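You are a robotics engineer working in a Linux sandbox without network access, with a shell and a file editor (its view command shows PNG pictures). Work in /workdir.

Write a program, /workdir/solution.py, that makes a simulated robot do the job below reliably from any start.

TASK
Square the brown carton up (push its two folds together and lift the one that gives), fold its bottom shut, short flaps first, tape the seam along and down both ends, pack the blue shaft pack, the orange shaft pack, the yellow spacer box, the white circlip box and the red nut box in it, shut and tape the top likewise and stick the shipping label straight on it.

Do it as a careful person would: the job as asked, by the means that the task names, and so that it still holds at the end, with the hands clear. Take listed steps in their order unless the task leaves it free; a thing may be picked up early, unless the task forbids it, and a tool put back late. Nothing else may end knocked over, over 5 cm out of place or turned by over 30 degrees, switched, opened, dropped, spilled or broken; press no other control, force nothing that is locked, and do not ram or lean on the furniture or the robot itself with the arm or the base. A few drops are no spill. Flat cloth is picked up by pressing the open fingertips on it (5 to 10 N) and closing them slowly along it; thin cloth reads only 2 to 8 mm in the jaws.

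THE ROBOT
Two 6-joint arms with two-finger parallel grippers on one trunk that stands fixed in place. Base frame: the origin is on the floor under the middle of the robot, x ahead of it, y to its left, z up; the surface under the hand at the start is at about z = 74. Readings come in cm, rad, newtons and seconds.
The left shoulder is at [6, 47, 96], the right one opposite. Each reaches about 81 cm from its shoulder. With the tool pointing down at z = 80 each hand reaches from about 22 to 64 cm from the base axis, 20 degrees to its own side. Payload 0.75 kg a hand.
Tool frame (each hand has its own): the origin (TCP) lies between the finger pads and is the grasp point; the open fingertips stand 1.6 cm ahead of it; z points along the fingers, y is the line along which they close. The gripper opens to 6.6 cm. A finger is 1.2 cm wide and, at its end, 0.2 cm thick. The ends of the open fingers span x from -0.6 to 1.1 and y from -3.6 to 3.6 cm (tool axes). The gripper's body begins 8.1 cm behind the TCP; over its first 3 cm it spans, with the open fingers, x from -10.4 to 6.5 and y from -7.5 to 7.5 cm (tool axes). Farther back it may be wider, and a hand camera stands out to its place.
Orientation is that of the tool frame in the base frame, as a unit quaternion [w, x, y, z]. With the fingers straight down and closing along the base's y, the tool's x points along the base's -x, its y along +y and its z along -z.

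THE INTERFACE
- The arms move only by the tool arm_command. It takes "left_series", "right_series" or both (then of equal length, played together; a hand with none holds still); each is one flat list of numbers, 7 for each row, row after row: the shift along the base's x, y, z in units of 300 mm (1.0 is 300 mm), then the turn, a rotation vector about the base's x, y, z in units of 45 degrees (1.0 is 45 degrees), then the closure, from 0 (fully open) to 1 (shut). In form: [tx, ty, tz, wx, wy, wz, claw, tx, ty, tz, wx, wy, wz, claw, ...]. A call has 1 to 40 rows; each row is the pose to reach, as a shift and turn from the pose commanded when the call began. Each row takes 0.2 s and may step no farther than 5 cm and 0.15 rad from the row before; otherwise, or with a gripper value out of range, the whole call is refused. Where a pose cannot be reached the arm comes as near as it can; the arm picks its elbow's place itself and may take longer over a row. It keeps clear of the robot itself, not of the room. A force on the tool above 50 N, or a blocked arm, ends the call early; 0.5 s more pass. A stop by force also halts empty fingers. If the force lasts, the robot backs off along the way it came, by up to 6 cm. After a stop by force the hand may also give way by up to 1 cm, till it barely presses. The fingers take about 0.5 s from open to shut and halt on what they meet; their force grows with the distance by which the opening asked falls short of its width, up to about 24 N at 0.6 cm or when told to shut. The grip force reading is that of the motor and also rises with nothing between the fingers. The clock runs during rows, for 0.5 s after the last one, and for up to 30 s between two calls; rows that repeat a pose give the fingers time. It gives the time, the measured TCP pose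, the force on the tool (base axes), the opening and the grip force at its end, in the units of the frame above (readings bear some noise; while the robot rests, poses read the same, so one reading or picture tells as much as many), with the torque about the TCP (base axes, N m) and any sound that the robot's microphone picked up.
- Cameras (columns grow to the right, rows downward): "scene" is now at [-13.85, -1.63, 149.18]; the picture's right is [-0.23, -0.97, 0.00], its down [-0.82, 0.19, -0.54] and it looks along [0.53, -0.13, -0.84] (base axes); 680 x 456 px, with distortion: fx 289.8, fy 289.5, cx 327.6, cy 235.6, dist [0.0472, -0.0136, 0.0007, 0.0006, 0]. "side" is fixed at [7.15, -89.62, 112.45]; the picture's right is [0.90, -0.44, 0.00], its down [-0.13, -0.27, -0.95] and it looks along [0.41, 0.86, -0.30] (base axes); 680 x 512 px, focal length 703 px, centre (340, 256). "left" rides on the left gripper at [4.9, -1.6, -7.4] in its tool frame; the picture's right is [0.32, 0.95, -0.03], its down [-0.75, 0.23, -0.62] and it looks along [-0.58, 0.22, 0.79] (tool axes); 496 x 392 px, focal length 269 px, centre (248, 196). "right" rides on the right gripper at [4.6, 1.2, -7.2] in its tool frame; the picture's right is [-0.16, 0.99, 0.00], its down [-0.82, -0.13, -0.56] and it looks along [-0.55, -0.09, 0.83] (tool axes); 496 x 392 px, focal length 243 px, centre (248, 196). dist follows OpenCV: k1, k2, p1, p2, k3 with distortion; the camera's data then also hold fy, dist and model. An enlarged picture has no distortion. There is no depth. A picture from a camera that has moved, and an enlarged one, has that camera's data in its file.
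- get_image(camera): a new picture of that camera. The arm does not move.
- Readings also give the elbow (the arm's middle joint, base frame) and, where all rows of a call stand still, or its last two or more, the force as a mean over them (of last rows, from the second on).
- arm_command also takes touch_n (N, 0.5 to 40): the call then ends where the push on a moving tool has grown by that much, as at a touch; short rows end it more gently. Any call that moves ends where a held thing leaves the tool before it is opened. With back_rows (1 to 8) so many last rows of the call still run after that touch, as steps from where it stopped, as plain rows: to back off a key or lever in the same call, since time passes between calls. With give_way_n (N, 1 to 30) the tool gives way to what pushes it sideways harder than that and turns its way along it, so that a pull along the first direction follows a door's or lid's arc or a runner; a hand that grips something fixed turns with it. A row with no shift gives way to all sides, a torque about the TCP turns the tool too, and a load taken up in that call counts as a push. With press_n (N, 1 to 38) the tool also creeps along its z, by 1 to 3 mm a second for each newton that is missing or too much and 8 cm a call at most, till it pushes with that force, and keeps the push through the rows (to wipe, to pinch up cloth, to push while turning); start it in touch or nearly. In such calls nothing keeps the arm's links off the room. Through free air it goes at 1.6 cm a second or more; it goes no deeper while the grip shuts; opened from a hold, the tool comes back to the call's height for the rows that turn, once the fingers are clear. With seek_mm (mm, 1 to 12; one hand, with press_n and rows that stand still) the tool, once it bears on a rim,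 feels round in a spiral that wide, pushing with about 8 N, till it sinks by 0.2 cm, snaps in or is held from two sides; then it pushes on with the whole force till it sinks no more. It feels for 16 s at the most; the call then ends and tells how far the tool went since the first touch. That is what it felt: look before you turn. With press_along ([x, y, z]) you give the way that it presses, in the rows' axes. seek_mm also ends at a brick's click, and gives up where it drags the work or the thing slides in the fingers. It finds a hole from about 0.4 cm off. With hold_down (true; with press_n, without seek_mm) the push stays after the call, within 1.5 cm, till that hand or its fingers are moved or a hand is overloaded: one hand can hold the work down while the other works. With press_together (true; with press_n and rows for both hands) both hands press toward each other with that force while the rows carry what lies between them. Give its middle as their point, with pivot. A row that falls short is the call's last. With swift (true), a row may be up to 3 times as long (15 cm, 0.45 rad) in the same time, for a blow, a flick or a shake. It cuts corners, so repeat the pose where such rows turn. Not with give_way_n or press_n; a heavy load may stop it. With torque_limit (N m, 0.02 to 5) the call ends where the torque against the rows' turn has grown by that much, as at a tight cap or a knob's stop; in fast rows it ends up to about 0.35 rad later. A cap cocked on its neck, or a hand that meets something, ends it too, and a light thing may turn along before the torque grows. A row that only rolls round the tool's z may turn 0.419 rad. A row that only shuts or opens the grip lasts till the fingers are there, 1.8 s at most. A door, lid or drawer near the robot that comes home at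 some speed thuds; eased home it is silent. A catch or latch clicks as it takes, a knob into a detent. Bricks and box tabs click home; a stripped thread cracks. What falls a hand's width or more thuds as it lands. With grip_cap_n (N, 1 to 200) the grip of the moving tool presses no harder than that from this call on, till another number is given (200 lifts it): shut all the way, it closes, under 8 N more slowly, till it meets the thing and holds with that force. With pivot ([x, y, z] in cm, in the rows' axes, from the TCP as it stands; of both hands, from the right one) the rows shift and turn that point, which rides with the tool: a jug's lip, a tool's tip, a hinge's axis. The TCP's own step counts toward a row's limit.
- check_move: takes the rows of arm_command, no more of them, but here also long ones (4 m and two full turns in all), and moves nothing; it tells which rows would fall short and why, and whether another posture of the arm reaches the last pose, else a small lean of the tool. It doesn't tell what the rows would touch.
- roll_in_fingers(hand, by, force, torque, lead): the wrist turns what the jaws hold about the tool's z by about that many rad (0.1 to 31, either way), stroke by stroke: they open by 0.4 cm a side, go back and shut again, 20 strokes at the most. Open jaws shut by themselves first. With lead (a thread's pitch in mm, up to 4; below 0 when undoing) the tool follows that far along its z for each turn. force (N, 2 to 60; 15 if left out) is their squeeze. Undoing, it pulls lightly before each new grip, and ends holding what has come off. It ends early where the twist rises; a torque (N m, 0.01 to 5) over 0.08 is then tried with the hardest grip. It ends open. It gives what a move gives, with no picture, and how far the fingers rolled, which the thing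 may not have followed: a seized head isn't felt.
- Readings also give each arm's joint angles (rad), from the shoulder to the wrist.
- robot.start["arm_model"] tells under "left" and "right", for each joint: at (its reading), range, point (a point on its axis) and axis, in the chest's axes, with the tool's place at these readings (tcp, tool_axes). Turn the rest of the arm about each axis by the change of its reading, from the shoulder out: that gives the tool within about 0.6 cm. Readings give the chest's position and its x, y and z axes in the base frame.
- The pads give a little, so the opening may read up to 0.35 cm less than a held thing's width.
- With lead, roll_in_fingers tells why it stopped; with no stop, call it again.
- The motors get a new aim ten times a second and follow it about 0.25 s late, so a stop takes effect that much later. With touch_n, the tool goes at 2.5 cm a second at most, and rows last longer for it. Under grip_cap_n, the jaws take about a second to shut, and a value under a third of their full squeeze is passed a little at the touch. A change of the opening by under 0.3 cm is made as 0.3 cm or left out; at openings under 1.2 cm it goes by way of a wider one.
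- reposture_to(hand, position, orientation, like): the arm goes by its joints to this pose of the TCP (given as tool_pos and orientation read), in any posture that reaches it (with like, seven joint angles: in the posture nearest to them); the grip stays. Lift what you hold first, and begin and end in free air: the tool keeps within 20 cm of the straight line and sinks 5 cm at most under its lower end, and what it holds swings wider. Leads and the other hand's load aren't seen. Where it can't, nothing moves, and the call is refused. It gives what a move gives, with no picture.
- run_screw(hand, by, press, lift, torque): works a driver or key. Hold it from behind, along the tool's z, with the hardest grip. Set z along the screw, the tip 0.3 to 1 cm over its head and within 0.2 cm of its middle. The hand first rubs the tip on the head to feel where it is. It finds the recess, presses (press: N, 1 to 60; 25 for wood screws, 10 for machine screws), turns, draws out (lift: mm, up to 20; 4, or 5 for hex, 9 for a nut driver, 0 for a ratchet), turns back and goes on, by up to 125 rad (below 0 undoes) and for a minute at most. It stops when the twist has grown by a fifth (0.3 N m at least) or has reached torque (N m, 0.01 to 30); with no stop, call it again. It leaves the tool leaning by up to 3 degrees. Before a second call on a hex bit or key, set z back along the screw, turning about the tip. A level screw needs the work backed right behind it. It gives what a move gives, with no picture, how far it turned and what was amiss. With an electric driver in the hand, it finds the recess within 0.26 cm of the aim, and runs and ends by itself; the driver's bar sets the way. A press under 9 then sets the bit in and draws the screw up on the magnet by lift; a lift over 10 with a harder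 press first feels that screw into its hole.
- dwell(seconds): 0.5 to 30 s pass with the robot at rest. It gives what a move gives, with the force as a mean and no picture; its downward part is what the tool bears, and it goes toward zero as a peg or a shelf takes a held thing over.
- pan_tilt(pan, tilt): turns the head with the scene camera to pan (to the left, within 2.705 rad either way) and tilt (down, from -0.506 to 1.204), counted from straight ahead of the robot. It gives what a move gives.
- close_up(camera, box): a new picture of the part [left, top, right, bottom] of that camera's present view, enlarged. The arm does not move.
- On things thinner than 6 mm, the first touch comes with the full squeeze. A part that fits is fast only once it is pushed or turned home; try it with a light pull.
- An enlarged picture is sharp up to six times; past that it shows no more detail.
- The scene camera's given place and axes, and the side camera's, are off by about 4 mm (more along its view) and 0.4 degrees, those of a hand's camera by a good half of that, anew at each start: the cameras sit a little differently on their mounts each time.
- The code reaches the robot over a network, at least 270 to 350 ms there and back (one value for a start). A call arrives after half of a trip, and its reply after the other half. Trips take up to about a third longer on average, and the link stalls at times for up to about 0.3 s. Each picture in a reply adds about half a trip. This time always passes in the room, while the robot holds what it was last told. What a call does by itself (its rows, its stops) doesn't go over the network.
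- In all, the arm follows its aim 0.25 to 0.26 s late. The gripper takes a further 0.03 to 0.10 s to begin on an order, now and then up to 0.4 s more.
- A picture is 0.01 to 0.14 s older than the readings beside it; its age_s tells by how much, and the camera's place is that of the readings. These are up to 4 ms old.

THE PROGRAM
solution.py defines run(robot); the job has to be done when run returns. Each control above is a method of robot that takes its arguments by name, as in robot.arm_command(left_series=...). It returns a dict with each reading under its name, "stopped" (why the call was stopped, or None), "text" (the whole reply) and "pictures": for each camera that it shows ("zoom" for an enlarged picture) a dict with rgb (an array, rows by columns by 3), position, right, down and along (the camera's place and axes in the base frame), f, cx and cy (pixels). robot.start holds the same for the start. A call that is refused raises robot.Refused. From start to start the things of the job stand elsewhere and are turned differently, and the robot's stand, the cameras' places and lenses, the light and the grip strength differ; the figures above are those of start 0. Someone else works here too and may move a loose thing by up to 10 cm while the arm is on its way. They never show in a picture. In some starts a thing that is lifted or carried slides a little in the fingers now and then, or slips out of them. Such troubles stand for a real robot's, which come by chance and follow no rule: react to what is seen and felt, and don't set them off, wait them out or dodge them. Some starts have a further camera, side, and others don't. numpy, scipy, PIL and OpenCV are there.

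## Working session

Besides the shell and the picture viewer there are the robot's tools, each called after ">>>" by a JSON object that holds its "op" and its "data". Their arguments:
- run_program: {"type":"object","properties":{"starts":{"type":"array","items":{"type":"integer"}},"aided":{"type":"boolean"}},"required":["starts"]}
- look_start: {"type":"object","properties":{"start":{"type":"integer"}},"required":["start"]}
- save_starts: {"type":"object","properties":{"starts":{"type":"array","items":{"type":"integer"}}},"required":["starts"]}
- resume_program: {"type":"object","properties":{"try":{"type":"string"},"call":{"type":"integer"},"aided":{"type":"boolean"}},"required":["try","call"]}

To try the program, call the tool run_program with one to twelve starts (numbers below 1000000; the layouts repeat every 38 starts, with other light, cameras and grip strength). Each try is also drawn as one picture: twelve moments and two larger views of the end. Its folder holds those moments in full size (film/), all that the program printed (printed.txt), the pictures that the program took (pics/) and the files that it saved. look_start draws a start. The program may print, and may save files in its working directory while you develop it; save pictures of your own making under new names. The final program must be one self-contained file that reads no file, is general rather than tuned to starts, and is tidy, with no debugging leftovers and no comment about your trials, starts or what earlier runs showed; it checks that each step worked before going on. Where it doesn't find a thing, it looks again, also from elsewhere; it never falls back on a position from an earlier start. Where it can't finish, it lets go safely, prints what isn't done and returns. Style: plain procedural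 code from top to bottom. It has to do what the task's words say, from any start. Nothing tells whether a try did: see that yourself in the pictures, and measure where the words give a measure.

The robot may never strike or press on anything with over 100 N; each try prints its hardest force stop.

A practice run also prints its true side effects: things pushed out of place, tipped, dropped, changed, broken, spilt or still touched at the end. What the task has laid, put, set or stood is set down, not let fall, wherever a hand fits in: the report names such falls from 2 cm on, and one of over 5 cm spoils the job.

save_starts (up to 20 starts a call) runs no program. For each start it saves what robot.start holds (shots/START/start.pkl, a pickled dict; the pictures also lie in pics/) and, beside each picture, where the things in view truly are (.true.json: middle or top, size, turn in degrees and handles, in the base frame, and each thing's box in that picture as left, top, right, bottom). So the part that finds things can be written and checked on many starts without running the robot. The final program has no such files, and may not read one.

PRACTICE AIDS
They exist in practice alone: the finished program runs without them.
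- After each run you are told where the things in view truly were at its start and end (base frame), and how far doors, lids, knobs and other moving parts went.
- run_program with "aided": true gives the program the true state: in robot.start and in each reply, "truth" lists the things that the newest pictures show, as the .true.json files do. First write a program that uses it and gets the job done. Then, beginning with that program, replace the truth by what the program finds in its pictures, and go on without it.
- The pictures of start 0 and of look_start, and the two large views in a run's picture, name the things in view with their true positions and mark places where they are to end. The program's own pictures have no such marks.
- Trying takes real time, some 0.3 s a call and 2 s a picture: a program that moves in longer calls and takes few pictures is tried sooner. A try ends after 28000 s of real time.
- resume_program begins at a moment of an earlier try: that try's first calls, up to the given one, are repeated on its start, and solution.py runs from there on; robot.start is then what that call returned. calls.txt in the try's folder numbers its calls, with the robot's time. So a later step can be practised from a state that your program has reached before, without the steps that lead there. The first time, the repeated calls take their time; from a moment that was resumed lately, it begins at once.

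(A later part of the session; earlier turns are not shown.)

```bash
cd /workdir && cat prog/a_core.py
```

```text
"""Squares a carton up, shuts and tapes its bottom, packs it, shuts and tapes its top, and labels it.

Lengths are in cm, forces in newtons and angles in degrees, but joint angles in rad.
A hand's pose is (point between the fingertips, tool axes as columns, opening).
A carton's axes are u (along it, toward the right arm), w (across it, away from the robot) and Z.
"""
import functools
import heapq
import itertools
import re

import cv2
import numpy as np
from scipy.optimize import least_squares
from scipy.spatial import cKDTree
from scipy.spatial.transform import Rotation

X, Y, Z = np.eye(3)
FLAT = np.array([1.0, 1.0, 0.0])
CUBE = np.array(list(itertools.product((-1.0, 1.0), repeat=3)))
HANDS = ("left", "right")
OTHER = {"left": "right", "right": "left"}
SIDE = {"left": 1.0, "right": -1.0}

link = {}     # the robot and its latest readings
arms = {}     # for each hand: where it was sent, how it is calibrated and what it holds
world = {}    # what has been found out about the workplace
things = {}   # where each thing was last seen, as a block: (middle, axes, half sizes)
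solids = {}   # what the arms keep clear of: name -> list of blocks


class Trouble(Exception):
    """A step did not work out."""


# ------------------------------------------------------------------ geometry

def unit(v):
    return np.asarray(v, float) / np.linalg.norm(v, axis=-1, keepdims=True)


def length(v):
    return np.linalg.norm(v, axis=-1)


def cos_sin(angle):
    return np.cos(np.radians(angle)), np.sin(np.radians(angle))


def matrix_of(rotation_vector):
    return Rotation.from_rotvec(rotation_vector).as_matrix()


def vector_of(rotation_matrix):
    return Rotation.from_matrix(rotation_matrix).as_rotvec()


def turn(axis, angle):
    return matrix_of(unit(axis) * np.radians(angle))


def angle_between(a, b):
    """Angle in rad between two sets of axes."""
    return np.arccos(np.clip(((a * b).sum((-1, -2)) - 1) / 2, -1, 1))


def heading(yaw):
    return np.array([*cos_sin(yaw), 0.0])


def yaw_of(direction):
    return np.degrees(np.arctan2(direction[1], direction[0]))


def corners_of(middle, axes, half):
    return middle + CUBE * half @ axes.T


def in_frame(frame, tip, fingers, opening):
    """A pose that is given in the own frame of a thing."""
    return frame[0] + frame[1] @ tip, frame[1] @ fingers, opening


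def lean(toward, angle):
    """Straight down, swung toward a level direction."""
    c, s = cos_sin(angle)
    return s * unit(toward) - c * Z


def tool(z, x=None, y=None):
    """Tool axes with the fingers along z and with x or y as near as can be to the one given."""
    z = unit(z)
    x = unit(np.cross(y, z) if x is None else x - z * (z @ x))
    return np.column_stack([x, np.cross(z, x), z])


# ------------------------------------------------------------------ the arms' model

UPPER_ARM, FOREARM, ELBOW_KINK = 30.59, 30.0, 0.196
TCP_TO_TIP = np.array([0.25, 0.0, 1.6])
WRIST_TO_TIP = TCP_TO_TIP + 19.97 * Z
FULL_OPENING = 6.6
JOINT_LOW = np.array([-3.054, -1.815, 0.58, -3.054, -1.832, -3.054])
JOINT_HIGH = np.array([3.054, 1.221, 3.0, 3.054, 2.199, 3.054])
JOINT_STIFFNESS = np.array([200.0, 250.0, 420.0, 110.0, 200.0, 20.0])
LOAD_FRICTION = np.array([0, 0.52, 0, 0, 0, 0])
AS_BUILT = np.zeros(11)   # a calibration: six joint offsets, the shoulder's shift and its tilt

# Balls (x, y, z from the fingertips, radius) that fill a finger and the rest of the hand.
FINGER_BALLS = np.array([[0, 0.2, -0.4, 0.45], [0, 0.6, -2.6, 1.0], [-0.2, 1.1, -5.2, 1.7], [-0.2, 1.2, -7.8, 2.2]])
HAND_BALLS = np.array([[x, y, -11.0, 1.35] for x in (-2.2, 1.8) for y in (-6.2, -2.1, 2.1, 6.2)]
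                      + [[4.6, -1.2, -9.6, 1.6], [4.6, 1.2, -9.6, 1.6], [-9.3, 0, -13.2, 3.0], [-4.5, 0, -15.5, 3.0],
                         [0, 0, -14.5, 3.3], [0, 0, -18.0, 3.3], [0, 0, -21.6, 3.5]])
FOREARM_BALLS = np.array([[0.22, 5.0], [0.45, 3.5], [0.65, 3.0], [0.82, 3.0], [1.0, 4.0]])   # share of the way to the elbow, radius


def shoulder(hand):
    return np.array([6.0, 47.0 * SIDE[hand], 96.0])


def joint_turn(axis, angles):
    i, j = (axis + 1) % 3, (axis + 2) % 3
    m = np.zeros(np.shape(angles) + (3, 3))
    m[..., axis, axis] = 1
    m[..., i, i] = m[..., j, j] = np.cos(angles)
    m[..., j, i] = np.sin(angles)
    m[..., i, j] = -m[..., j, i]
    return m


def arm_points(hand, joints, calibration=None):
    """Fingertip point, tool axes, wrist and elbow for one posture or for rows of postures."""
    cal = arms[hand]["calibration"] if calibration is None else calibration
    q = np.moveaxis(joints + cal[:6], -1, 0)
    waist = matrix_of([cal[9], cal[10], 0]) @ joint_turn(2, -SIDE[hand] * q[0])
    elbow = shoulder(hand) + cal[6:9] + (waist @ joint_turn(1, q[1] + ELBOW_KINK))[..., 2] * UPPER_ARM
    forearm = waist @ joint_turn(1, q[1] + q[2])
    wrist = elbow + forearm[..., 2] * FOREARM
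    axes = forearm @ joint_turn(2, -SIDE[hand] * q[3]) @ joint_turn(1, q[4]) @ joint_turn(2, -SIDE[hand] * q[5])
    return wrist + axes @ WRIST_TO_TIP, axes, wrist, elbow


def postures_for(hand, tips, axes):
    """Both wrist postures for each of n poses (n, 2, 6); too far a pose gives a straight elbow."""
    cal, sign = arms[hand]["calibration"], -SIDE[hand]
    base = matrix_of([cal[9], cal[10], 0])
    out = (tips - axes @ WRIST_TO_TIP - shoulder(hand) - cal[6:9]) @ base
    reach = np.clip(length(out), 1.0, UPPER_ARM + FOREARM - 1e-6)
    azimuth, slope = np.arctan2(out[:, 1], out[:, 0]), np.arctan2(length(out[:, :2]), out[:, 2])
    upper = slope - np.arccos((UPPER_ARM ** 2 + reach ** 2 - FOREARM ** 2) / (2 * UPPER_ARM * reach)) - ELBOW_KINK
    fore = slope + np.arccos((FOREARM ** 2 + reach ** 2 - UPPER_ARM ** 2) / (2 * FOREARM * reach))
    m = np.swapaxes(base @ joint_turn(2, azimuth) @ joint_turn(1, fore), 1, 2) @ axes
    both = [[sign * azimuth, upper, fore - upper, sign * np.arctan2(flip * m[:, 1, 2], flip * m[:, 0, 2]),
             flip * np.arccos(np.clip(m[:, 2, 2], -1, 1)), sign * np.arctan2(flip * m[:, 2, 1], -flip * m[:, 2, 0])]
            for flip in (1, -1)]
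    return (np.moveaxis(np.array(both), -1, 0) - cal[:6] + np.pi) % (2 * np.pi) - np.pi


def joint_margin(joints):
    return np.minimum(joints - JOINT_LOW, JOINT_HIGH - joints).min(-1)


def point_rates(hand, joints, offset):
    """A point that rides on the tool, and how far it goes per rad of each joint (n, 3, 6)."""
    tips, axes = arm_points(hand, joints[:, None] + 1e-5 * np.eye(7, 6))[:2]
    points = tips + axes @ offset
    return points[:, 6], np.swapaxes(points[:, :6] - points[:, 6:], 1, 2) / 1e-5


def arm_balls(hand, joints, opening, loaded=True):
    """Middles (n, k, 3) and radii (k) of balls that fill the hand, what it holds and the forearm."""
    tips, axes, wrist, elbow = arm_points(hand, joints)
    balls = np.vstack([FINGER_BALLS, FINGER_BALLS * [1, -1, 1, 1], HAND_BALLS] + [arms[hand]["load"]] * loaded)
    spread = np.outer(np.r_[[0.5] * 4, [-0.5] * 4, np.zeros(len(balls) - 8)], Y)
    on_hand = tips[:, None] + (balls[:, :3] + np.reshape(opening, (-1, 1, 1)) * spread) @ np.swapaxes(axes, 1, 2)
    on_forearm = wrist[:, None] + FOREARM_BALLS[:, :1] * (elbow - wrist)[:, None]
    return np.concatenate([on_hand, on_forearm], 1), np.r_[balls[:, 3], FOREARM_BALLS[:, 1]]


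def gap_to(points, blocks):
    """How far each point is from the nearest of the blocks; below zero inside."""
    if not blocks:
        return np.full(np.shape(points)[:-1], np.inf)
    middles, axes, halves = (np.array(part, float) for part in zip(*blocks))
    beyond = np.abs(np.swapaxes(axes, 1, 2) @ (np.reshape(points, (-1, 3)).T - middles[..., None])) - halves[..., None]
    return (np.sqrt((np.maximum(beyond, 0) ** 2).sum(1)) + np.minimum(beyond.max(1), 0)).min(0).reshape(np.shape(points)[:-1])


def all_but(*names):
    return [block for name in solids if name not in names for block in solids[name]]


def strength_to_spare(hand, tips, axes, weight):
    """How many kg cm more the shoulder could raise."""
    tips = tips - shoulder(hand)
    wrist = tips - axes @ WRIST_TO_TIP
    elbow_out = length(wrist * FLAT) / 2 - wrist[..., 2] * np.sqrt(np.abs((UPPER_ARM / length(wrist)) ** 2 - 0.25))
    return arms[hand]["strength"] - 0.83 * elbow_out - length((0.89 * wrist + (0.36 + 0.136 * weight) * tips) * FLAT)


def clearance(hand, joints, opening, ignore=()):
    """For each posture, the least gap between the arm and the table, the robot and all solids."""
    points, radii = arm_balls(hand, joints, opening)
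    x, y, z = np.moveaxis(points, -1, 0)
    platform = np.hypot(np.maximum(x - 18, 0), np.maximum(z - 83.5, 0))
    turrets = np.hypot(np.maximum(np.hypot(x - 6, np.abs(y) - 47) - 8.7, 0), np.maximum(z - 98, 0))
    gaps = [platform - 1.2, turrets - 1.2, gap_to(points, all_but(*ignore))]
    if "table" not in ignore:
        gaps.append(z - world["table"])
    if OTHER[hand] not in ignore:
        other = arms[OTHER[hand]]
        others, other_radii = arm_balls(OTHER[hand], other["joints"][None], other["opening"])
        squares = (points ** 2).sum(-1)[..., None] + (others[0] ** 2).sum(-1) - 2 * points @ others[0].T
        gaps.append((np.sqrt(np.abs(squares)) - other_radii).min(-1))
    return (np.min(gaps, 0) - radii).min(-1)


def strength_along(hand, joints):
    """The least strength that the shoulder has to spare wherever it rises on a way. Its friction helps it to hold and to lower far more."""
    rising = joints[1:][np.diff(joints[:, 1]) < -0.002]
    return strength_to_spare(hand, *arm_points(hand, rising)[:2], arms[hand]["weight"]).min(initial=99)


# ------------------------------------------------------------------ talking to the robot

def ask(control, **arguments):
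    reply = getattr(link["robot"], control)(**arguments)
    dev_reply(control, reply)  # dev
    if "left_tool_pos" in reply:
        link["readings"] = {key: value for key, value in reply.items() if key.startswith(HANDS)}
    return reply


def reading(hand, name):
    return np.array(link["readings"][f"{hand}_{name}"], float)


def joints_now(hand):
    return np.delete(reading(hand, "joint angles"), 2)


def pose_now(hand):
    return arm_points(hand, joints_now(hand))[:2]


def pose_sent(hand):
    return (*arm_points(hand, arms[hand]["joints"])[:2], arms[hand]["opening"])


def as_command(hand, joints):
    """The TCP pose that the robot has to be told in order to aim its motors at these joint angles."""
    tips, axes = arm_points(hand, joints, AS_BUILT)[:2]
    return tips - axes @ TCP_TO_TIP, axes


def joint_lag(hand, joints, way):
    """How far weight and friction leave each joint from its aim, by the way (-1 to 1) that it last turned."""
    levers = -point_rates(hand, np.atleast_2d(joints), -15 * Z)[1][:, 2].reshape(joints.shape)
    falling = [3.5, 4.2, 11.6, 5.7, 6.4, 3.3] + levers * [0, 0.86, 0.12, 1.3, 0.6, 0]
    rising = [-3.9, -9.3, -7.7, -4.4, -4.6, -4.3] + levers * [0, 0.27, 0.13, 1.2, 0.5, 0]
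    return (falling * (1 - way) + rising * (1 + way)) / 2000


def restate_command(hand):
    """Makes the commanded pose known exactly, as it is not after a stop, and tells whether that worked."""
    arm = arms[hand]
    aim = arm["joints"] - joint_lag(hand, arm["joints"], arm["way"])
    point, axes = as_command(hand, aim)
    try:
        reply = ask("reposture_to", hand=hand, position=point.tolist(), like=np.insert(aim, 2, 0).tolist(),
                    orientation=np.roll(Rotation.from_matrix(axes).as_quat(), 1).tolist())
    except link["robot"].Refused:
        return False
    arm.update(command=(point, axes), exact=True)
    if reply["stopped"]:
        take_stock(hand)
    return arm["exact"]


def take_stock(hand):
    """After a stop the arm is told to stay where it is."""
    joints, way = joints_now(hand), np.zeros(6)
    arms[hand].update(joints=joints, way=way, push=np.zeros(3), exact=False,
                      command=as_command(hand, joints - joint_lag(hand, joints, way)))


def between(rows, places):
    """Rows read off at fractional row numbers."""
    low = np.minimum(places.astype(int), len(rows) - 2)
    share = (places - low).reshape((-1,) + (1,) * (rows.ndim - 1))
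    return rows[low] * (1 - share) + rows[low + 1] * share


def split_steps(sizes):
    """Fractional row numbers that cut each step into as many parts as its size asks for."""
    return np.concatenate([[0.0]] + [k + np.arange(1, n + 1) / n for k, n in enumerate(sizes.astype(int) + 1)])


def keep_point_straight(hand, joints, places):
    """In-between postures whose first three joints keep the hand's working point on its straight line."""
    offset = arms[hand]["working point"]
    wanted = between(point_rates(hand, joints, offset)[0], places)
    joints = between(joints, places)
    for _ in range(5):
        points, rates = point_rates(hand, joints, offset)
        rates_t = np.swapaxes(rates[..., :3], 1, 2)
        joints[:, :3] += np.linalg.solve(rates_t @ rates[..., :3] + np.eye(3), rates_t @ (wanted - points)[..., None])[..., 0]
    return joints


def motor_rows(hand, joints, openings, push):
    """Rows of: motor aims, joints, ways of turning, push and opening."""
    arm = arms[hand]
    ways = [arm["way"]]
    for change in np.diff(joints, axis=0):
        ways.append(np.clip(ways[-1] + change / 0.003, -1, 1))
    pushes = np.linspace(arm["push"], arm["push"] if push is None else push, len(joints))
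    torques = arm["weight"] * point_rates(hand, joints, arm["weight point"])[1][:, 2] * (1 - LOAD_FRICTION * ways)
    torques += np.einsum("ni,nij->nj", pushes, point_rates(hand, joints, arm["working point"])[1])
    bend = torques / 100 / JOINT_STIFFNESS
    return np.column_stack([joints - joint_lag(hand, joints, np.array(ways)) + bend, joints, ways, pushes, openings])


def follow(paths, push=None, **options):
    """Takes the arms along {hand: (rows of joints, openings)}, which begin where they stand.

    push is {hand: force}: what the hand is to exert by the end, and from then on.
    """
    places = split_steps(np.max([np.abs(np.diff(joints, axis=0)).max(1) for joints, _ in paths.values()], 0) / 0.13)
    rows = {hand: motor_rows(hand, keep_point_straight(hand, joints, places), between(openings, places), (push or {}).get(hand))
            for hand, (joints, openings) in paths.items()}
    sizes = []
    for hand in paths:
        points, axes = as_command(hand, rows[hand][:, :6])
        points[0], axes[0] = arms[hand]["command"]
        sizes += [length(np.diff(points, axis=0)) / 4.6, angle_between(axes[1:], axes[:-1]) / 0.14]
    places = split_steps(np.max(sizes, 0))[1:]
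    rows = {hand: between(rows[hand], places) for hand in paths}
    done = 0
    while done < len(places):
        commands = {hand: as_command(hand, rows[hand][done:done + 40, :6]) for hand in paths}
        near = np.all([angle_between(commands[hand][1], arms[hand]["command"][1]) < 2.9 for hand in paths], 0)
        count = len(near) if near.all() else int(near.argmin())
        series = {}
        for hand, (points, axes) in commands.items():
            point, start = arms[hand]["command"]
            closure = np.clip(1 - rows[hand][done:done + 40, 21] / FULL_OPENING, 0, 1)
            table = np.column_stack([(points - point) / 30, vector_of(axes @ start.T) / (np.pi / 4), closure])
            series[f"{hand}_series"] = table[:count].ravel().tolist()
        reply = ask("arm_command", **series, **options)
        stop = reply["stopped"] or " ".join(re.findall(r"\w+ hand out of reach.*", reply["text"]))
        count = min([count] + [int(row) for row in re.findall(r"in row (\d+)", stop)])
        done += count
        for hand, (points, axes) in commands.items():
            row = rows[hand][done - 1]
            arms[hand].update(command=(points[count - 1], axes[count - 1]), joints=row[6:12], way=row[12:18], push=row[18:21], opening=row[21])
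            dev_moved(hand, row, stop, options)  # dev
            if stop:
                take_stock(hand)
        if stop:
            return go_on_after(stop, {hand: rows[hand][done - 1:] for hand in paths}, options)


def go_on_after(stop, rows, options):
    """Takes up the remaining rows after a harmless stop: a flap has left the fingers, or the wrist hangs in its stretched posture."""
    if "from this posture" in stop:
        for hand in (hand for hand in rows if f"{hand} hand" in stop):
            arms[hand].update(joints=rows[hand][0, 6:12], way=rows[hand][0, 12:18])
            if abs(joints_now(hand)[4]) > 0.15 or not restate_command(hand):
                raise Trouble(stop)
    elif "left the tool" not in stop or any(arms[hand]["holds"] and f"{hand} hand" in stop for hand in rows):
        raise Trouble(stop)
    rows = {hand: rest[min(1, len(rest) - 1):] for hand, rest in rows.items()}
    follow({hand: (np.vstack([arms[hand]["joints"], rest[:, 6:12]]), np.r_[arms[hand]["opening"], rest[:, 21]]) for hand, rest in rows.items()},
           {hand: rest[-1, 18:21] for hand, rest in rows.items()}, **options)


# ------------------------------------------------------------------ moving

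def waypoints(routes, step=2.0, swing=7.0):
    """Cuts {hand: poses} into equally many short steps: {hand: (points, axes, openings)}."""
    counts = [max(max(length(poses[k + 1][0] - poses[k][0]) / step, np.degrees(angle_between(poses[k + 1][1], poses[k][1])) / swing)
                  for poses in routes.values()) for k in range(len(next(iter(routes.values()))) - 1)]
    places = split_steps(np.array(counts) * 0.999)
    low = np.minimum(places.astype(int), len(counts) - 1)
    cut = {}
    for hand, poses in routes.items():
        points, axes, openings = (np.array(part, float) for part in zip(*poses))
        turns = vector_of(axes[1:] @ np.swapaxes(axes[:-1], 1, 2))
        cut[hand] = (between(points, places), matrix_of(turns[low] * (places - low)[:, None]) @ axes[low], between(openings, places))
    return cut


def joint_path(hand, points, axes, start=None, slack=6.0):
    """The smoothest rows of joints through the waypoints, or None.

    The wrist may change over to its other posture where that turns the tool off its course by less than slack.
    """
    options = postures_for(hand, points, axes)
    margins = joint_margin(options)
    unfit = np.where(margins < 0.015, np.inf, np.maximum(0.15 - margins, 0))
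    if np.isinf(unfit[1:].min(1)).any():
        return None
    before, after = options[:-1, :, None], options[1:, None]
    halfway = arm_points(hand, (before + after) / 2)[1]
    off = np.degrees(angle_between(halfway, axes[:-1, None, None]) + angle_between(halfway, axes[1:, None, None])
                     - angle_between(axes[:-1], axes[1:])[:, None, None]) / 2
    steps = np.where(off > slack, np.inf, np.abs(after - before).sum(-1) + 0.2 * off)
    if start is None:
        total = unfit[0] + 0.2 * np.abs(options[0] - arms[hand]["joints"]).sum(-1)
    else:
        total = np.where(np.arange(2) == np.abs(options[0] - start).sum(-1).argmin(), 0.0, np.inf)
    came_from = []
    for k in range(len(steps)):
        sums = total[:, None] + steps[k]
        came_from.append(sums.argmin(0))
        total = sums.min(0) + unfit[k + 1]
    if np.isinf(total.min()):
        return None
    choices = [total.argmin()]
    for origin in came_from[::-1]:
        choices.append(origin[choices[-1]])
    joints = options[np.arange(len(options)), choices[::-1]]
    if start is not None:
        joints[0] = start
    return joints


def room_along(hand, poses, ignore=(), slack=6.0):
    """The least gap that the arm would have, to things or to its joints' ends, on straight lines through the poses; -99 if it cannot follow them."""
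    points, axes, openings = waypoints({hand: poses + poses[-1:]}, 3.0, 10.0)[hand]
    joints = joint_path(hand, points, axes, slack=slack)
    return -99.0 if joints is None else np.minimum(clearance(hand, joints, openings, ignore), 12 * joint_margin(joints) - 0.5).min()


def most_room(hand, options, route, ignore=(), enough=1.5):
    """The first of the options whose route(*option) leaves the arm enough room, or else the one that leaves most: (room, option)."""
    rooms = []
    for option in options:
        rooms.append((room_along(hand, route(*option), ignore), option))
        if rooms[-1][0] >= enough:
            break
    return max(rooms, key=lambda pair: pair[0])


def roomiest(hand, options, route, ignore=()):
    room, option = most_room(hand, options, route, ignore)
    note("roomiest", hand, room, option)  # dev
    if room < -1:
        raise Trouble(f"the {hand} hand has no room")
    return option


def move(step=2.0, swing=7.0, hold=0, slack=6.0, push=None, options=None, **goals):
    """Straight moves of one hand or both through lists of poses, step cm and swing degrees to a row at most."""
    routes = {hand: [pose_sent(hand)] + poses for hand, poses in goals.items()}
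    longest = max(map(len, routes.values())) + hold
    cut = waypoints({hand: poses + poses[-1:] * (longest - len(poses)) for hand, poses in routes.items()}, step, swing)
    paths = {hand: (joint_path(hand, points, axes, arms[hand]["joints"], slack), openings) for hand, (points, axes, openings) in cut.items()}
    for hand, (joints, _) in paths.items():
        if joints is None:
            dev_unreachable(hand, cut[hand])  # dev
            raise Trouble(f"the {hand} arm does not reach")
    follow(paths, push, **(options or {}))


def shifted(hand, shift, opening=None):
    """The pose that a hand was sent to, shifted."""
    point, axes, present = pose_sent(hand)
    return point + shift, axes, present if opening is None else opening


def withdraw(hand, far):
    """Moves a hand up and out, by the way that leaves it most room."""
    back = -pose_sent(hand)[1][:, 2]
    ways = [unit(way) for way in (back + Z, Z, back + 0.2 * Z, Z + 0.5 * X, Z + unit(shoulder(hand) - pose_sent(hand)[0]))]
    way = max(ways, key=lambda way: sum(min(room_along(hand, [shifted(hand, gone * way)]), gone / 2) for gone in np.linspace(1, far, 4)))
    move(step=1, **{hand: [shifted(hand, far * way)]})


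def set_jaws(opening, hands, squeeze=200):
    rows = 5 if squeeze < 24 else 3
    move(hold=rows, options={"grip_cap_n": squeeze}, **{hand: [shifted(hand, 0, opening)] for hand in hands})


def exert(**pushes):
    """Lets hands that touch something push on it with these forces."""
    move(hold=4, push=pushes, **{hand: [pose_sent(hand)] for hand in pushes})


def joint_line(corners):
    corners = np.array(corners)
    return between(corners, split_steps(np.abs(np.diff(corners, axis=0) * [1.5, 1.5, 1.2, 1, 1, 1]).max(1) / 0.12))


def raised(hand, joints, up, back):
    """A posture with the wrist higher and nearer to the shoulder, and the hand turned much as before."""
    tip, axes, wrist, _ = arm_points(hand, joints)
    options = postures_for(hand, (tip + up * Z - back * unit((wrist - shoulder(hand)) * FLAT))[None], axes[None])[0]
    return np.clip(options[np.abs(options - joints).sum(1).argmin()], JOINT_LOW + 0.05, JOINT_HIGH - 0.05)


def travel_to_posture(hand, goal, opening):
    """Goes through free air to a posture, by way of one or two higher ones where something is in between."""
    arm = arms[hand]
    start, widest = arm["joints"], max(opening, arm["opening"])
    if np.allclose(start, goal, atol=1e-3) and opening == arm["opening"]:
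        return
    ends = clearance(hand, np.array([start, goal]), widest)
    if not arm["exact"] and ends[0] > 2.5:
        restate_command(hand)
    chance = np.random.default_rng(0)
    candidates = [[start, goal]]
    for size in np.linspace(6, 30, 150):
        first, second = (raised(hand, end, *chance.uniform([0, -0.3], 1) * size) for end in (start, goal))
        middle = raised(hand, start + (goal - start) * chance.uniform(0, 1, 6), *chance.uniform([0, -0.5], 1) * size)
        candidates += [[start, middle, goal], [start, first, second, goal], [start, first, middle, second, goal]]
    candidates.sort(key=lambda corners: np.abs(np.diff(corners, axis=0)).max(1).sum())
    for wanted in (3.0, 1.2):
        for corners in candidates:
            joints = joint_line(corners)
            rows = np.arange(len(joints))
            needed = np.minimum(wanted, np.minimum(ends[0] + 0.4 * rows, ends[1] + 0.4 * rows[::-1]) - 0.6)
            gaps = clearance(hand, joints, widest)
            if (gaps >= needed).all() and (not arm["weight"] or strength_along(hand, joints) > 3 * wanted - 9):
                strides = length(np.diff(arm_points(hand, joints)[0], axis=0))
                joints = between(joints, split_steps(strides / np.maximum(np.minimum(gaps[:-1], gaps[1:]) / 2, 1.5)))
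                openings = np.interp(np.arange(len(joints)), [0, min(4, len(joints) - 1)], [arm["opening"], opening])
                follow({hand: (joints, openings)})
                if not arm["exact"] or np.abs(joints_now(hand) - goal).max() > 0.5:
                    restate_command(hand)
                return
    note("no way", hand, start, goal, ends)  # dev
    raise Trouble(f"the {hand} arm finds no free way")


def travel(hand, poses, slack=6.0):
    """Goes through free air to the first pose, in a posture from which the others can be followed."""
    points, axes, _ = waypoints({hand: poses + poses[-1:]}, 3.0, 10.0)[hand]
    joints = joint_path(hand, points, axes, slack=slack)
    if joints is None:
        dev_unreachable(hand, (points, axes))  # dev
        raise Trouble(f"the {hand} arm does not reach")
    travel_to_posture(hand, joints[0], poses[0][2])


def park(hand):
    """Takes an arm out of the scene camera's view of the table."""
    travel_to_posture(hand, np.array([-0.25, -0.5, 1.75, 0.0, 1.3, 0.0]), arms[hand]["opening"])


def let_go_of_load(hand):
    arms[hand].update({"holds": None, "load": np.zeros((0, 4)), "working point": np.zeros(3), "weight point": np.zeros(3), "weight": 0.0})


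def wake_up(robot):
    for table in (link, arms, world, things, solids):
        table.clear()
    link.update(robot=robot, readings={key: value for key, value in robot.start.items() if key.startswith(HANDS)})
    world.update({"table": 74.0, "table felt": False, "camera": np.zeros(6), "casts": {}, "packed": {}, "corner angle": 2.0,
                  "upper flaps": OPEN, "lower flaps": OPEN})
    for hand in HANDS:
        arms[hand] = {"calibration": AS_BUILT, "opening": FULL_OPENING, "strength": 126.0}
        let_go_of_load(hand)
        take_stock(hand)
        restate_command(hand)
    for hand in HANDS:
        park(hand)
```

```bash
cd /workdir && cat prog/b_look.py prog/d_things.py prog/e_calibrate.py
```

```text
# ------------------------------------------------------------------ cameras

def as_view(picture, camera):
    """A picture with its camera's place and axes (columns: right, down, along) as reported."""
    return {"rgb": np.ascontiguousarray(picture["rgb"], np.uint8), "camera": camera,
            "place": np.array(picture["position"], float),
            "axes": np.array([picture["right"], picture["down"], picture["along"]], float).T,
            "focal": np.array([picture["f"], picture.get("fy", picture["f"])], float),
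            "centre": np.array([picture["cx"], picture["cy"]], float) - 0.5,
            "dist": picture.get("dist", [0] * 5), "joints": {hand: joints_now(hand) for hand in HANDS},
            "openings": {hand: float(reading(hand, "width")) for hand in HANDS}}


def camera_pose(view, correction=None):
    """Where a view's camera is, and its axes, by the calibration."""
    hand = view["camera"]
    if hand in HANDS:
        tip, axes = arm_points(hand, view["joints"][hand])[:2]
        read_tip, read_axes = arm_points(hand, view["joints"][hand], AS_BUILT)[:2]
        return tip + axes @ read_axes.T @ (view["place"] - read_tip), axes @ read_axes.T @ view["axes"]
    correction = world["camera"] if correction is None else correction
    return view["place"] + correction[:3], matrix_of(correction[3:]) @ view["axes"]


def project(view, points, pose=None):
    """Pixels (column, row) of points, and their depths."""
    place, axes = pose or camera_pose(view)
    local = (points - place) @ axes
    depth = np.maximum(local[..., 2], 0.5)
    x, y = local[..., 0] / depth, local[..., 1] / depth
    k1, k2, p1, p2, k3 = view["dist"]
    r2 = np.minimum(x * x + y * y, 2.5)
    radial = 1 + r2 * (k1 + r2 * (k2 + r2 * k3))
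    bent = np.stack([x * radial + 2 * p1 * x * y + p2 * (r2 + 2 * x * x), y * radial + p1 * (r2 + 2 * y * y) + 2 * p2 * x * y], -1)
    return bent * view["focal"] + view["centre"], depth


def look(camera):
    view = as_view(ask("get_image", camera=camera)["pictures"][camera], camera)
    if camera == "scene":
        world["overview"] = dict(view, rgb=None, shape=view["rgb"].shape)
    return view


def look_closely(points, border):
    """An enlarged scene picture that takes in the points and a border round them."""
    overview = world["overview"]
    size = np.array(overview["shape"][1::-1], float)
    pixels, depths = project(overview, np.reshape(points, (-1, 3)))
    span = np.ptp(pixels, axis=0) + 2 * border * overview["focal"] / depths.min()
    span = size * np.clip((span / size).max(), 1 / 6, 1)
    corner = np.clip((pixels.min(0) + pixels.max(0) - span) / 2, 0, size - span)
    box = [int(round(value)) for value in (*corner, *(corner + span))]
    return as_view(ask("close_up", camera="scene", box=box)["pictures"]["zoom"], "scene")
# ------------------------------------------------------------------ finding the things

PACKS = ("blue shaft pack", "orange shaft pack")
BOXES = ("yellow spacer box", "white circlip box", "red nut box")
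CARTON, GUN, LABEL = "brown carton", "red tape gun", "white shipping label"
HALF_SIZES = {**dict.fromkeys(PACKS, (12.3, 1.5, 1.4)), **dict.fromkeys(BOXES, (3.72, 2.5, 1.87)),
              CARTON: (21.5, 13.1, 0.77), GUN: (15.35, 6.25, 2.9), LABEL: (5.7, 3.8, 0.01)}
FEEDER_HEIGHT = 7.5
WORK_AREA = (np.array([49.0, -14.0, 78.0]), np.eye(3), np.array([30.0, 72.0, 9.0]))
HALF_LENGTH, HALF_WIDTH, BOARD, FLAP = 13.5, 8.0, 0.4, 8.0   # the carton's inside, its board and its flaps
HINGE_HEIGHTS = (5.1, 4.7, 5.1, 4.7)                         # above the walls' middle: near, right, far and left flap
OPEN, SHUT = (0, 0, 0, 0), (90, 90, 90, 90)                  # the angles of these flaps
MAT = 0.2
GUN_HUB = np.array([3.55, 1.0, 0.0])


def carton_blocks(middle, axes, upper, lower, corner_angle=90.0):
    """Each wall with its upper and its lower flap; upper and lower give the flaps' angles."""
    slant, blocks = heading(corner_angle), []
    for k, (along, hinge) in enumerate(zip((X, slant, -X, -slant), HINGE_HEIGHTS)):
        half, out = (HALF_LENGTH, HALF_WIDTH)[k % 2], np.array([along[1], -along[0], 0])
        centre = (-HALF_WIDTH * slant, HALF_LENGTH * X, HALF_WIDTH * slant, -HALF_LENGTH * X)[k] + BOARD / 2 * out
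        blocks.append((centre, [along, out, Z], [half, BOARD / 2, hinge]))
        for up, angle in ((Z, upper[k]), (-Z, lower[k])):
            c, s = cos_sin(angle)
            blocks.append((centre + hinge * up + (FLAP / 2 - 0.1) * (c * up - s * out), [along, c * out + s * up, c * up - s * out],
                           [half - 0.3, BOARD / 2, FLAP / 2 + 0.1]))
    return [(middle + axes @ centre, axes @ np.transpose(rows), np.array(half)) for centre, rows, half in blocks]


def as_parts(blocks):
    return [corners_of(*block) for block in blocks]


def gun_blocks(middle, axes):
    """The tape gun's handle, head and roll. Its x points to its head."""
    blocks = [([-8.85, -1.7, 0], 0, [6.45, 1.2, 1.7]), ([12, -3.6, 0], 0, [3.7, 2.8, 2.9])]
    blocks += [(GUN_HUB, yaw, [5.4, 2.2, 2.9]) for yaw in (0, 45, 90, 135)]
    return [(middle + axes @ centre, axes @ turn(Z, yaw), np.array(half)) for centre, yaw, half in blocks]


def gun_parts(middle, axes):
    """The tape gun's red parts: its handle and the hub of its roll."""
    rim = np.array([heading(angle) for angle in range(0, 360, 20)])
    handle = [[x, -1.7 + i * y, j * z] for x in (-15.3, -2.4) for y, z in ((1.05, 1.3), (0.6, 1.75)) for i in (-1, 1) for j in (-1, 1)]
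    return [middle + np.array(part) @ axes.T for part in (handle, GUN_HUB + 2.45 * Z + 3.75 * rim)]


def as_block(name, numbers):
    """Middle, axes and half sizes of a thing on the table, from its x, y, yaw, scale and extra height."""
    x, y, yaw, scale, lift = numbers
    half = scale * np.array(HALF_SIZES[name])
    return np.array([x, y, world["table"] + lift + (FEEDER_HEIGHT if name == LABEL else half[2])]), turn(Z, yaw), half


def looks_of(name, block):
    """The shapes that a thing's colour may take. Of a white box, any side may be as dark as the table."""
    middle, axes, _ = block
    corners = corners_of(*block)
    if name == CARTON:
        return [as_parts(carton_blocks(middle, axes @ turn(X, 90), OPEN, OPEN, 2.0))]
    if name == GUN:
        return [gun_parts(middle, axes)]
    if name == "white circlip box":
        return [[corners[[1, 3, 5, 7] + feet]] for feet in ([0, 2, 4, 6], [], [0, 2], [0, 4])]
    return [[corners]]


def sightings(name, view):
    """Fits of a thing to each patch of its colour in the work area: (merit, agreement, share seen, numbers)."""
    hidden = hidden_part(view, as_parts(solids.get(CARTON, []) if name != CARTON else []))
    spread = np.array([3, 3, 30, 0.03 if name in BOXES else 1e-4, 1e-4 if world["table felt"] else 1.0])
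    anchor = np.vstack(looks_of(name, as_block(name, [0, 0, 0, 1, 0]))[0][:1 if name == GUN else None]).mean(0)
    others = [block for other in PACKS + BOXES + (LABEL,) if other != name for block in solids.get(other, [])]
    for mask in colour_masks(view, name.split()[0]):
        edges = edge_pixels(mask, hidden)
        for contour in cv2.findContours(mask, cv2.RETR_EXTERNAL, cv2.CHAIN_APPROX_SIMPLE)[0]:
            if cv2.contourArea(contour) < 100:
                continue
            spot = point_at(view, np.array(cv2.minAreaRect(contour)[0]), anchor[2])
            area = cv2.contourArea(cv2.convexHull(contour)) / pixels_per_cm(view, spot) ** 2
            if not 5 < area < 12 * np.prod(HALF_SIZES[name][:2]) or gap_to(spot, [WORK_AREA]) > 0 or gap_to(spot, others) < 0.5:
                continue
            guesses = [[*(spot - turn(Z, yaw) @ anchor)[:2], yaw, 1, 0] for yaw in range(-180, 180, 12)]
            if name in things and gap_to(spot, [things[name]]) < 1:
                guesses.append([*things[name][0][:2], yaw_of(things[name][1][:, 0]), 1, 0])
            for k in range(len(looks_of(name, as_block(name, guesses[0])))):
                numbers, agreement, seen = fit_outline(view, edges, hidden, lambda n: looks_of(name, as_block(name, n))[k], guesses, spread)
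                yield agreement ** 2 * seen * area ** 0.15, agreement, seen, numbers


def note_place(name, block):
    things[name] = middle, axes, _ = block
    solids[name] = gun_blocks(middle, axes) if name == GUN else [block]
    if name == LABEL:
        solids[name].append((middle + axes @ [3, 0, -FEEDER_HEIGHT / 2], axes, np.array([5.5, 5.9, FEEDER_HEIGHT / 2])))


def spotted(name, view, least_seen):
    """Looks for a thing in one view and, if enough of its outline shows, notes where it is."""
    fits = [fit for fit in sightings(name, view) if fit[1] > 0.7 and fit[2] > least_seen]
    dev_view("spot_" + name.split()[0] + name.split()[-1], view)  # dev
    if not fits:
        note("not spotted", name, view["camera"])  # dev
        return False
    numbers = max(fits, key=lambda fit: fit[0])[3]
    if name != GUN and heading(numbers[2]) @ (X if name == LABEL else -Y) < 0:
        numbers[2] += 180
    note_place(name, as_block(name, numbers))
    dev_spotted(name, view, max(fits, key=lambda fit: fit[0])[1:])  # dev
    return True


def confirmed(name, view):
    """Whether a view shows a thing about where it is thought to be. If so, its place is corrected."""
    middle, axes, half = things[name]

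    def block(numbers):
        return middle + axes @ numbers[:3], axes @ turn(Z, numbers[3]), half

    hidden = hidden_part(view, as_parts(solids[CARTON]) if name != CARTON else ())
    end_on = name in PACKS and view["camera"] in HANDS   # such a view tells little about the place along the pack
    guesses, spread = [[way, 0, 0, 0] for way in ((0,) if end_on else (0, 3, -3, 6, -6, 9, -9))], [0.06 if end_on else 0.7, 0.7, 0.03, 4]
    numbers, agreement, seen = max((best_fit(view, name.split()[0], hidden, lambda n: looks_of(name, block(n))[k], guesses, spread)
                                    for k in range(len(looks_of(name, things[name])))), key=lambda fit: fit[1])
    dev_view("conf_" + name.split()[0] + name.split()[-1], view, parts=looks_of(name, block(numbers))[0])  # dev
    if agreement < 0.7 or seen < 0.3 or length(numbers[:2]) > 1.8 or abs(numbers[3]) > 10:
        note("not confirmed", name, view["camera"], numbers, agreement, seen)  # dev
        return False
    note_place(name, block(numbers * [1, 1, 0, 1]))
    dev_spotted(name, view, (agreement, seen))  # dev
    return True


def look_around(pan=-0.15):
    """Turns the head to the work area and gives views of its left, middle and right part."""
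    ask("pan_tilt", pan=pan, tilt=0.85)
    look("scene")
    middle, axes, half = WORK_AREA
    return [look_closely(corners_of(middle + y * Y, axes, [half[0] - 4, half[1] - 42, 0]), 0) for y in (0, 40, -40)]


def searched_out(name, views):
    """Looks closely at the likeliest patches in wide views until one of them is the thing."""
    fits = sorted((fit for view in views for fit in sightings(name, view)), key=lambda fit: -fit[0])
    tried = []
    for block in (as_block(name, fit[3]) for fit in fits):
        if len(tried) < 4 and all(length(block[0] - place) > 6 for place in tried):
            tried.append(block[0])
            if spotted(name, look_closely(corners_of(*block), 5), 0.6):
                return True
    return False


def peek(hand, target):
    """Brings a hand's camera above a point and gives its view, or None where the arm cannot get there."""
    away = unit((target - shoulder(hand)) * FLAT)
    for back, height, angle in itertools.product((4, 10, 16), (20, 27), (-15, 0, 15)):
        pose = (target - back * away + height * Z, tool(lean(away, angle), x=-away), FULL_OPENING)
        if room_along(hand, [pose]) > 3:
            travel(hand, [pose])
            return look(hand)
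    return None


def find(name):
    """Finds a thing on the table, where it was last seen or elsewhere, and gives its middle, axes and half sizes."""
    if name in things:
        view = look_closely(corners_of(*things[name]), 5)
        if spotted(name, view, 0.6) or confirmed(name, view):
            return things[name]
    free_hands = [hand for hand in HANDS if not arms[hand]["holds"]]
    spots = [things[name][0]] if name in things else []
    for pan in (-0.15, 0.1):
        for spot in spots:
            hand = min(free_hands, key=lambda hand: length(spot - shoulder(hand)))
            view = peek(hand, spot)
            if view and spotted(name, view, 0.5):
                return things[name]
        for hand in free_hands:
            park(hand)
        if searched_out(name, look_around(pan)):
            return things[name]
        spots = [np.array([x, y, world["table"]]) for y in (35, 8, -18, -45) for x in (32, 60)]
    raise Trouble(f"the {name} is not to be found")
# ------------------------------------------------------------------ calibration

FINGER_END = np.array([[0.09 + 0.47 * i, 3.37 + 0.09 * j, 0] for i in (-1, 1) for j in (-1, 1)])
FINGER_SHAPE = np.vstack([FINGER_END, [[-0.9, 3.3, -3], [0.5, 3.3, -3], [-1.55, 4.8, -3], [1.2, 4.8, -3]]])
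ARM_SPREAD = np.r_[np.radians([0.8, 0.35, 0.35, 2.5, 2, 2]), 0.55, 0.3, 0.12, np.radians([0.25, 0.25])]
CAMERA_SPREAD = np.r_[0.35, 0.35, 0.45, np.radians([0.35, 0.35, 0.35])]


def showing_postures(hand, overview, count):
    """Postures that show the fingertips to the scene camera against something light, and that tell most about the arm."""
    chance, n = np.random.default_rng(count), 4000
    tips = chance.uniform([24, -22, 9], [60, 60, 28], (n, 3)) * [1, SIDE[hand], 1] + world["table"] * Z
    sight = unit(tips - overview["place"])
    z = unit(chance.normal(size=(n, 3)) - 0.7 * Z)
    y = unit(np.cross(z, 0.5 * chance.normal(size=(n, 3)) - sight))
    options = postures_for(hand, tips, np.stack([np.cross(y, z), y, z], -1))
    joints = options[np.arange(n), np.abs(options[..., 3]).argmin(1)]
    light = cv2.erode(cv2.blur(overview["rgb"].max(2), (3, 3)), np.ones((15, 15), np.uint8))
    pixels = project(overview, tips + 3.3 * np.array([y, -y]))[0].astype(np.float32)
    backdrop = cv2.remap(light, pixels, None, cv2.INTER_NEAREST).min(0)
    middles, radii = arm_balls(hand, joints, FULL_OPENING)
    body = (middles - tips[:, None])[:, 2 * len(FINGER_BALLS):]
    aside = length(body - np.minimum(body @ sight[..., None], 0) * sight[:, None]) - radii[2 * len(FINGER_BALLS):]
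    usable = ((joint_margin(joints) > 0.2) & (np.abs((z * sight).sum(1)) < 0.6) & (np.abs((y * sight).sum(1)) < 0.55)
              & (z[:, 2] < 0.1) & (backdrop > 0.8 * np.percentile(backdrop, 70)) & (aside.min(1) > 4.5))
    usable[usable] = clearance(hand, joints[usable], FULL_OPENING) > 5
    joints, across = joints[usable], np.eye(3) - sight[usable, :, None] * sight[usable, None]

    def as_seen(calibration):
        points, axes = arm_points(hand, joints, calibration)[:2]
        return (across @ (points[..., None] + axes[..., 1:2] * [3.3, -3.3])).reshape(len(joints), 6)

    rates = np.stack([as_seen(change) - as_seen(AS_BUILT) for change in np.diag(ARM_SPREAD)], -1) / 0.07
    lessons, known, chosen = np.swapaxes(rates, 1, 2) @ rates, np.eye(len(ARM_SPREAD)), []
    for _ in range(count):
        gains = np.linalg.slogdet(known + lessons)[1]
        gains[chosen] = 0
        chosen.append(gains.argmax())
        known += lessons[chosen[-1]]
    return list(joints[chosen])


def fingertip_sights(hand):
    """Pictures the fingers open and shut. Gives planes through the camera that touch the open fingertips: (joints, finger, normal)."""
    views = {arms[hand]["opening"] > 3: look_closely(pose_sent(hand)[0], 7)}
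    set_jaws(0 if True in views else FULL_OPENING, [hand])
    views[arms[hand]["opening"] > 3] = look_closely(pose_sent(hand)[0], 7)
    view = views[True]
    change = colour_logs(view).max(2) - colour_logs(views[False]).max(2)
    dark = cv2.medianBlur(np.uint8(change - np.median(change) < -0.22), 3) > 0
    tip, axes = arm_points(hand, view["joints"][hand])[:2]
    scale, centre = pixels_per_cm(view, tip), project(view, tip)[0]
    reach = int(6 * scale)
    window = dict(view, rgb=np.zeros((2 * reach + 1,) * 2), centre=view["centre"] - centre + reach)
    fingers = silhouette(window, [tip + FINGER_SHAPE * [1, finger, 1] @ axes.T for finger in (-1, 1)]).astype(np.float32)
    ring = cv2.dilate(fingers, np.ones((int(1.4 * scale),) * 2, np.uint8)) - fingers
    grid = np.moveaxis(np.indices(dark.shape)[::-1], 0, -1)
    match = cv2.filter2D(dark.astype(np.float32), -1, fingers / fingers.sum() - ring / ring.sum()) * (length(grid - centre) < 4 * scale)
    dev_view("tips" + hand, view, dark=np.packbits(dark), match=match.max())  # dev
    if match.max() < 0.45:
        return []
    sights = []
    for finger in (-1, 1):
        end, root = project(view, tip + np.array([[0, 3.3 * finger, 0], [0, 3.45 * finger, -1]]) @ axes.T)[0]
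        around = length(grid - (end + grid.reshape(-1, 2)[match.argmax()] - centre)) < 1.2 * scale
        patches = cv2.connectedComponents(np.uint8(dark & around))[1]
        pixels = grid[(patches > 0) & (np.bincount(patches.ravel())[patches] > 30)]
        for angle in (-45, 45) if len(pixels) else ():
            normal = turn(Z, angle)[:2, :2] @ unit(end - root)
            farthest = ((pixels - view["centre"]) @ normal).max() + 0.5
            sights.append((view["joints"][hand], finger, unit(np.append(normal * view["focal"], -farthest))))
    return sights


def fit_calibration(overview, sights):
    """Sets the calibration of the arms and the scene camera from the sights; gives for each hand how many of them it explains."""
    spread = np.r_[ARM_SPREAD, ARM_SPREAD, CAMERA_SPREAD]
    columns = {hand: [np.array(column) for column in zip(*sights[hand])] for hand in HANDS if sights[hand]}

    def misses(steps):
        arms["left"]["calibration"], arms["right"]["calibration"], world["camera"] = np.split(steps * spread, [11, 22])
        place, camera_axes = camera_pose(overview)
        found = {}
        for hand, (joints, fingers, normals) in columns.items():
            tips, axes = arm_points(hand, joints)[:2]
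            corners = tips[:, None] + (FINGER_END * (X + Z + fingers[:, None, None] * Y)) @ np.swapaxes(axes, 1, 2)
            found[hand] = ((corners - place) @ camera_axes * normals[:, None]).sum(-1).max(1)
        return found

    def misfit(steps, tolerance):
        off = np.concatenate([[], *misses(steps).values()]) / tolerance
        return np.r_[2 * np.sign(off) * np.sqrt(np.log1p(off ** 2)), steps]

    steps = np.zeros(len(spread))
    for tolerance in (0.5, 0.12):
        steps = least_squares(misfit, steps, args=(tolerance,)).x
    left_over = misses(steps)
    note("calibration", {h: (len(e), np.median(np.abs(e)) * 10, int((np.abs(e) > 0.15).sum())) for h, e in left_over.items()}, steps.round(1))  # dev
    return {hand: (np.abs(left_over.get(hand, [])) < 0.15).sum() for hand in HANDS}


def calibrate():
    """Finds where the fingertips truly are for given joint readings, as the scene camera sees them."""
    overview = look("scene")
    sights, explained = {hand: [] for hand in HANDS}, dict.fromkeys(HANDS, 0)
    for count in (12, 6, 7):
        for hand in (hand for hand in HANDS if explained[hand] < 38):
            postures = showing_postures(hand, overview, count)
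            while postures:
                postures.sort(key=lambda joints: -np.abs(joints - arms[hand]["joints"]).max())
                travel_to_posture(hand, postures.pop(), arms[hand]["opening"])
                sights[hand] += fingertip_sights(hand)
            park(hand)
        explained = fit_calibration(overview, sights)
        if min(explained.values()) >= 38:
            return
    raise Trouble("the scene camera does not make out the fingertips")


def feel_table():
    """Finds the table's height by a light touch on the flat carton, beside its left fold."""
    middle, axes, half = find(CARTON)
    spot = middle - 19.5 * axes[:, 0] + 0.7 * Z
    fingers = tool(lean((spot - shoulder("left")) * FLAT, 40), x=-Z)
    travel("left", [(spot + 6 * Z, fingers, 0), (spot - 2 * Z, fingers, 0)])
    move(left=[(spot + 1.5 * Z, fingers, 0)])
    for depth in (0.6, 1.1, 1.6, 2.1):
        move(step=0.5, hold=1, left=[(spot - depth * Z, fingers, 0)])
        height = pose_now("left")[0][2]
        show("touch", ["left"])  # dev
        if height > spot[2] - depth + 0.55:
            world.update({"table": height - 1.45, "table felt": True})
            note("table", world["table"], "by size", middle[2] - half[2])  # dev
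            move(left=[(spot + 8 * Z, fingers, 0)])
            park("left")
            return
    raise Trouble("the carton is not felt where it is seen")


def find_table():
    """Finds the green mat, and with it the table's edges and two places for the carton that both hands reach."""
    def shape(numbers):
        return [corners_of(np.array([*numbers[:2], world["table"] + MAT]), turn(Z, numbers[2]), [24, 15, 0])]

    middle, axes, _ = things[CARTON]
    guesses = [np.add([*middle[:2], yaw_of(axes[:, 0])], shift) for shift in itertools.product((-4, 0, 4), range(-6, 7, 3), range(-20, 21, 5))]
    view = look_closely(corners_of(*things[CARTON]), 10)
    hidden = hidden_part(view, as_parts([block for name in things for block in solids[name]]))
    (x, y, yaw), agreement, _ = best_fit(view, "green", hidden, shape, guesses, [3, 3, 10])
    dev_view("mat", view, parts=shape([x, y, yaw])); note("mat", x, y, yaw, agreement, _)  # dev
    if agreement < 0.5:
        raise Trouble("the mat is not to be found")
    note_table(np.array([x, y, world["table"]]), turn(Z, yaw))


def note_table(mat_middle, axes):
    """The table's top goes on for 30 cm to the left of the mat, and for 3 cm in front of it."""
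    world["mat"] = (mat_middle, axes, np.array([24.0, 15.0, 99.0]))
    world["table top"] = (mat_middle + 17 * axes[:, 1], axes, np.array([54.0, 35.0, 99.0]))
    front = mat_middle - 18 * axes[:, 1]
    edge = front[0] - (front[1] + 4) * axes[0, 0] / axes[1, 0]
    ahead = max(np.clip(edge - 23, -2, 0), edge - 30)
    world["packing place"] = np.array([35 + ahead, 0.6 * ahead, -90])
    world["taping place"] = np.array([max(37.5, edge + 7.7), -17, -52.5])


def survey():
    """Finds all things roughly, calibrates clear of them, and then finds them exactly."""
    solids["back of the table"] = [([102, 0, 90], np.eye(3), [25, 100, 25])]
    names = (CARTON, LABEL, GUN, *PACKS, *sorted(BOXES, key=lambda name: "white" in name))
    views = look_around()
    for name in names:
        if not searched_out(name, views):
            find(name)
    calibrate()
    feel_table()
    for name in names:
        find(name)
    find_table()
```

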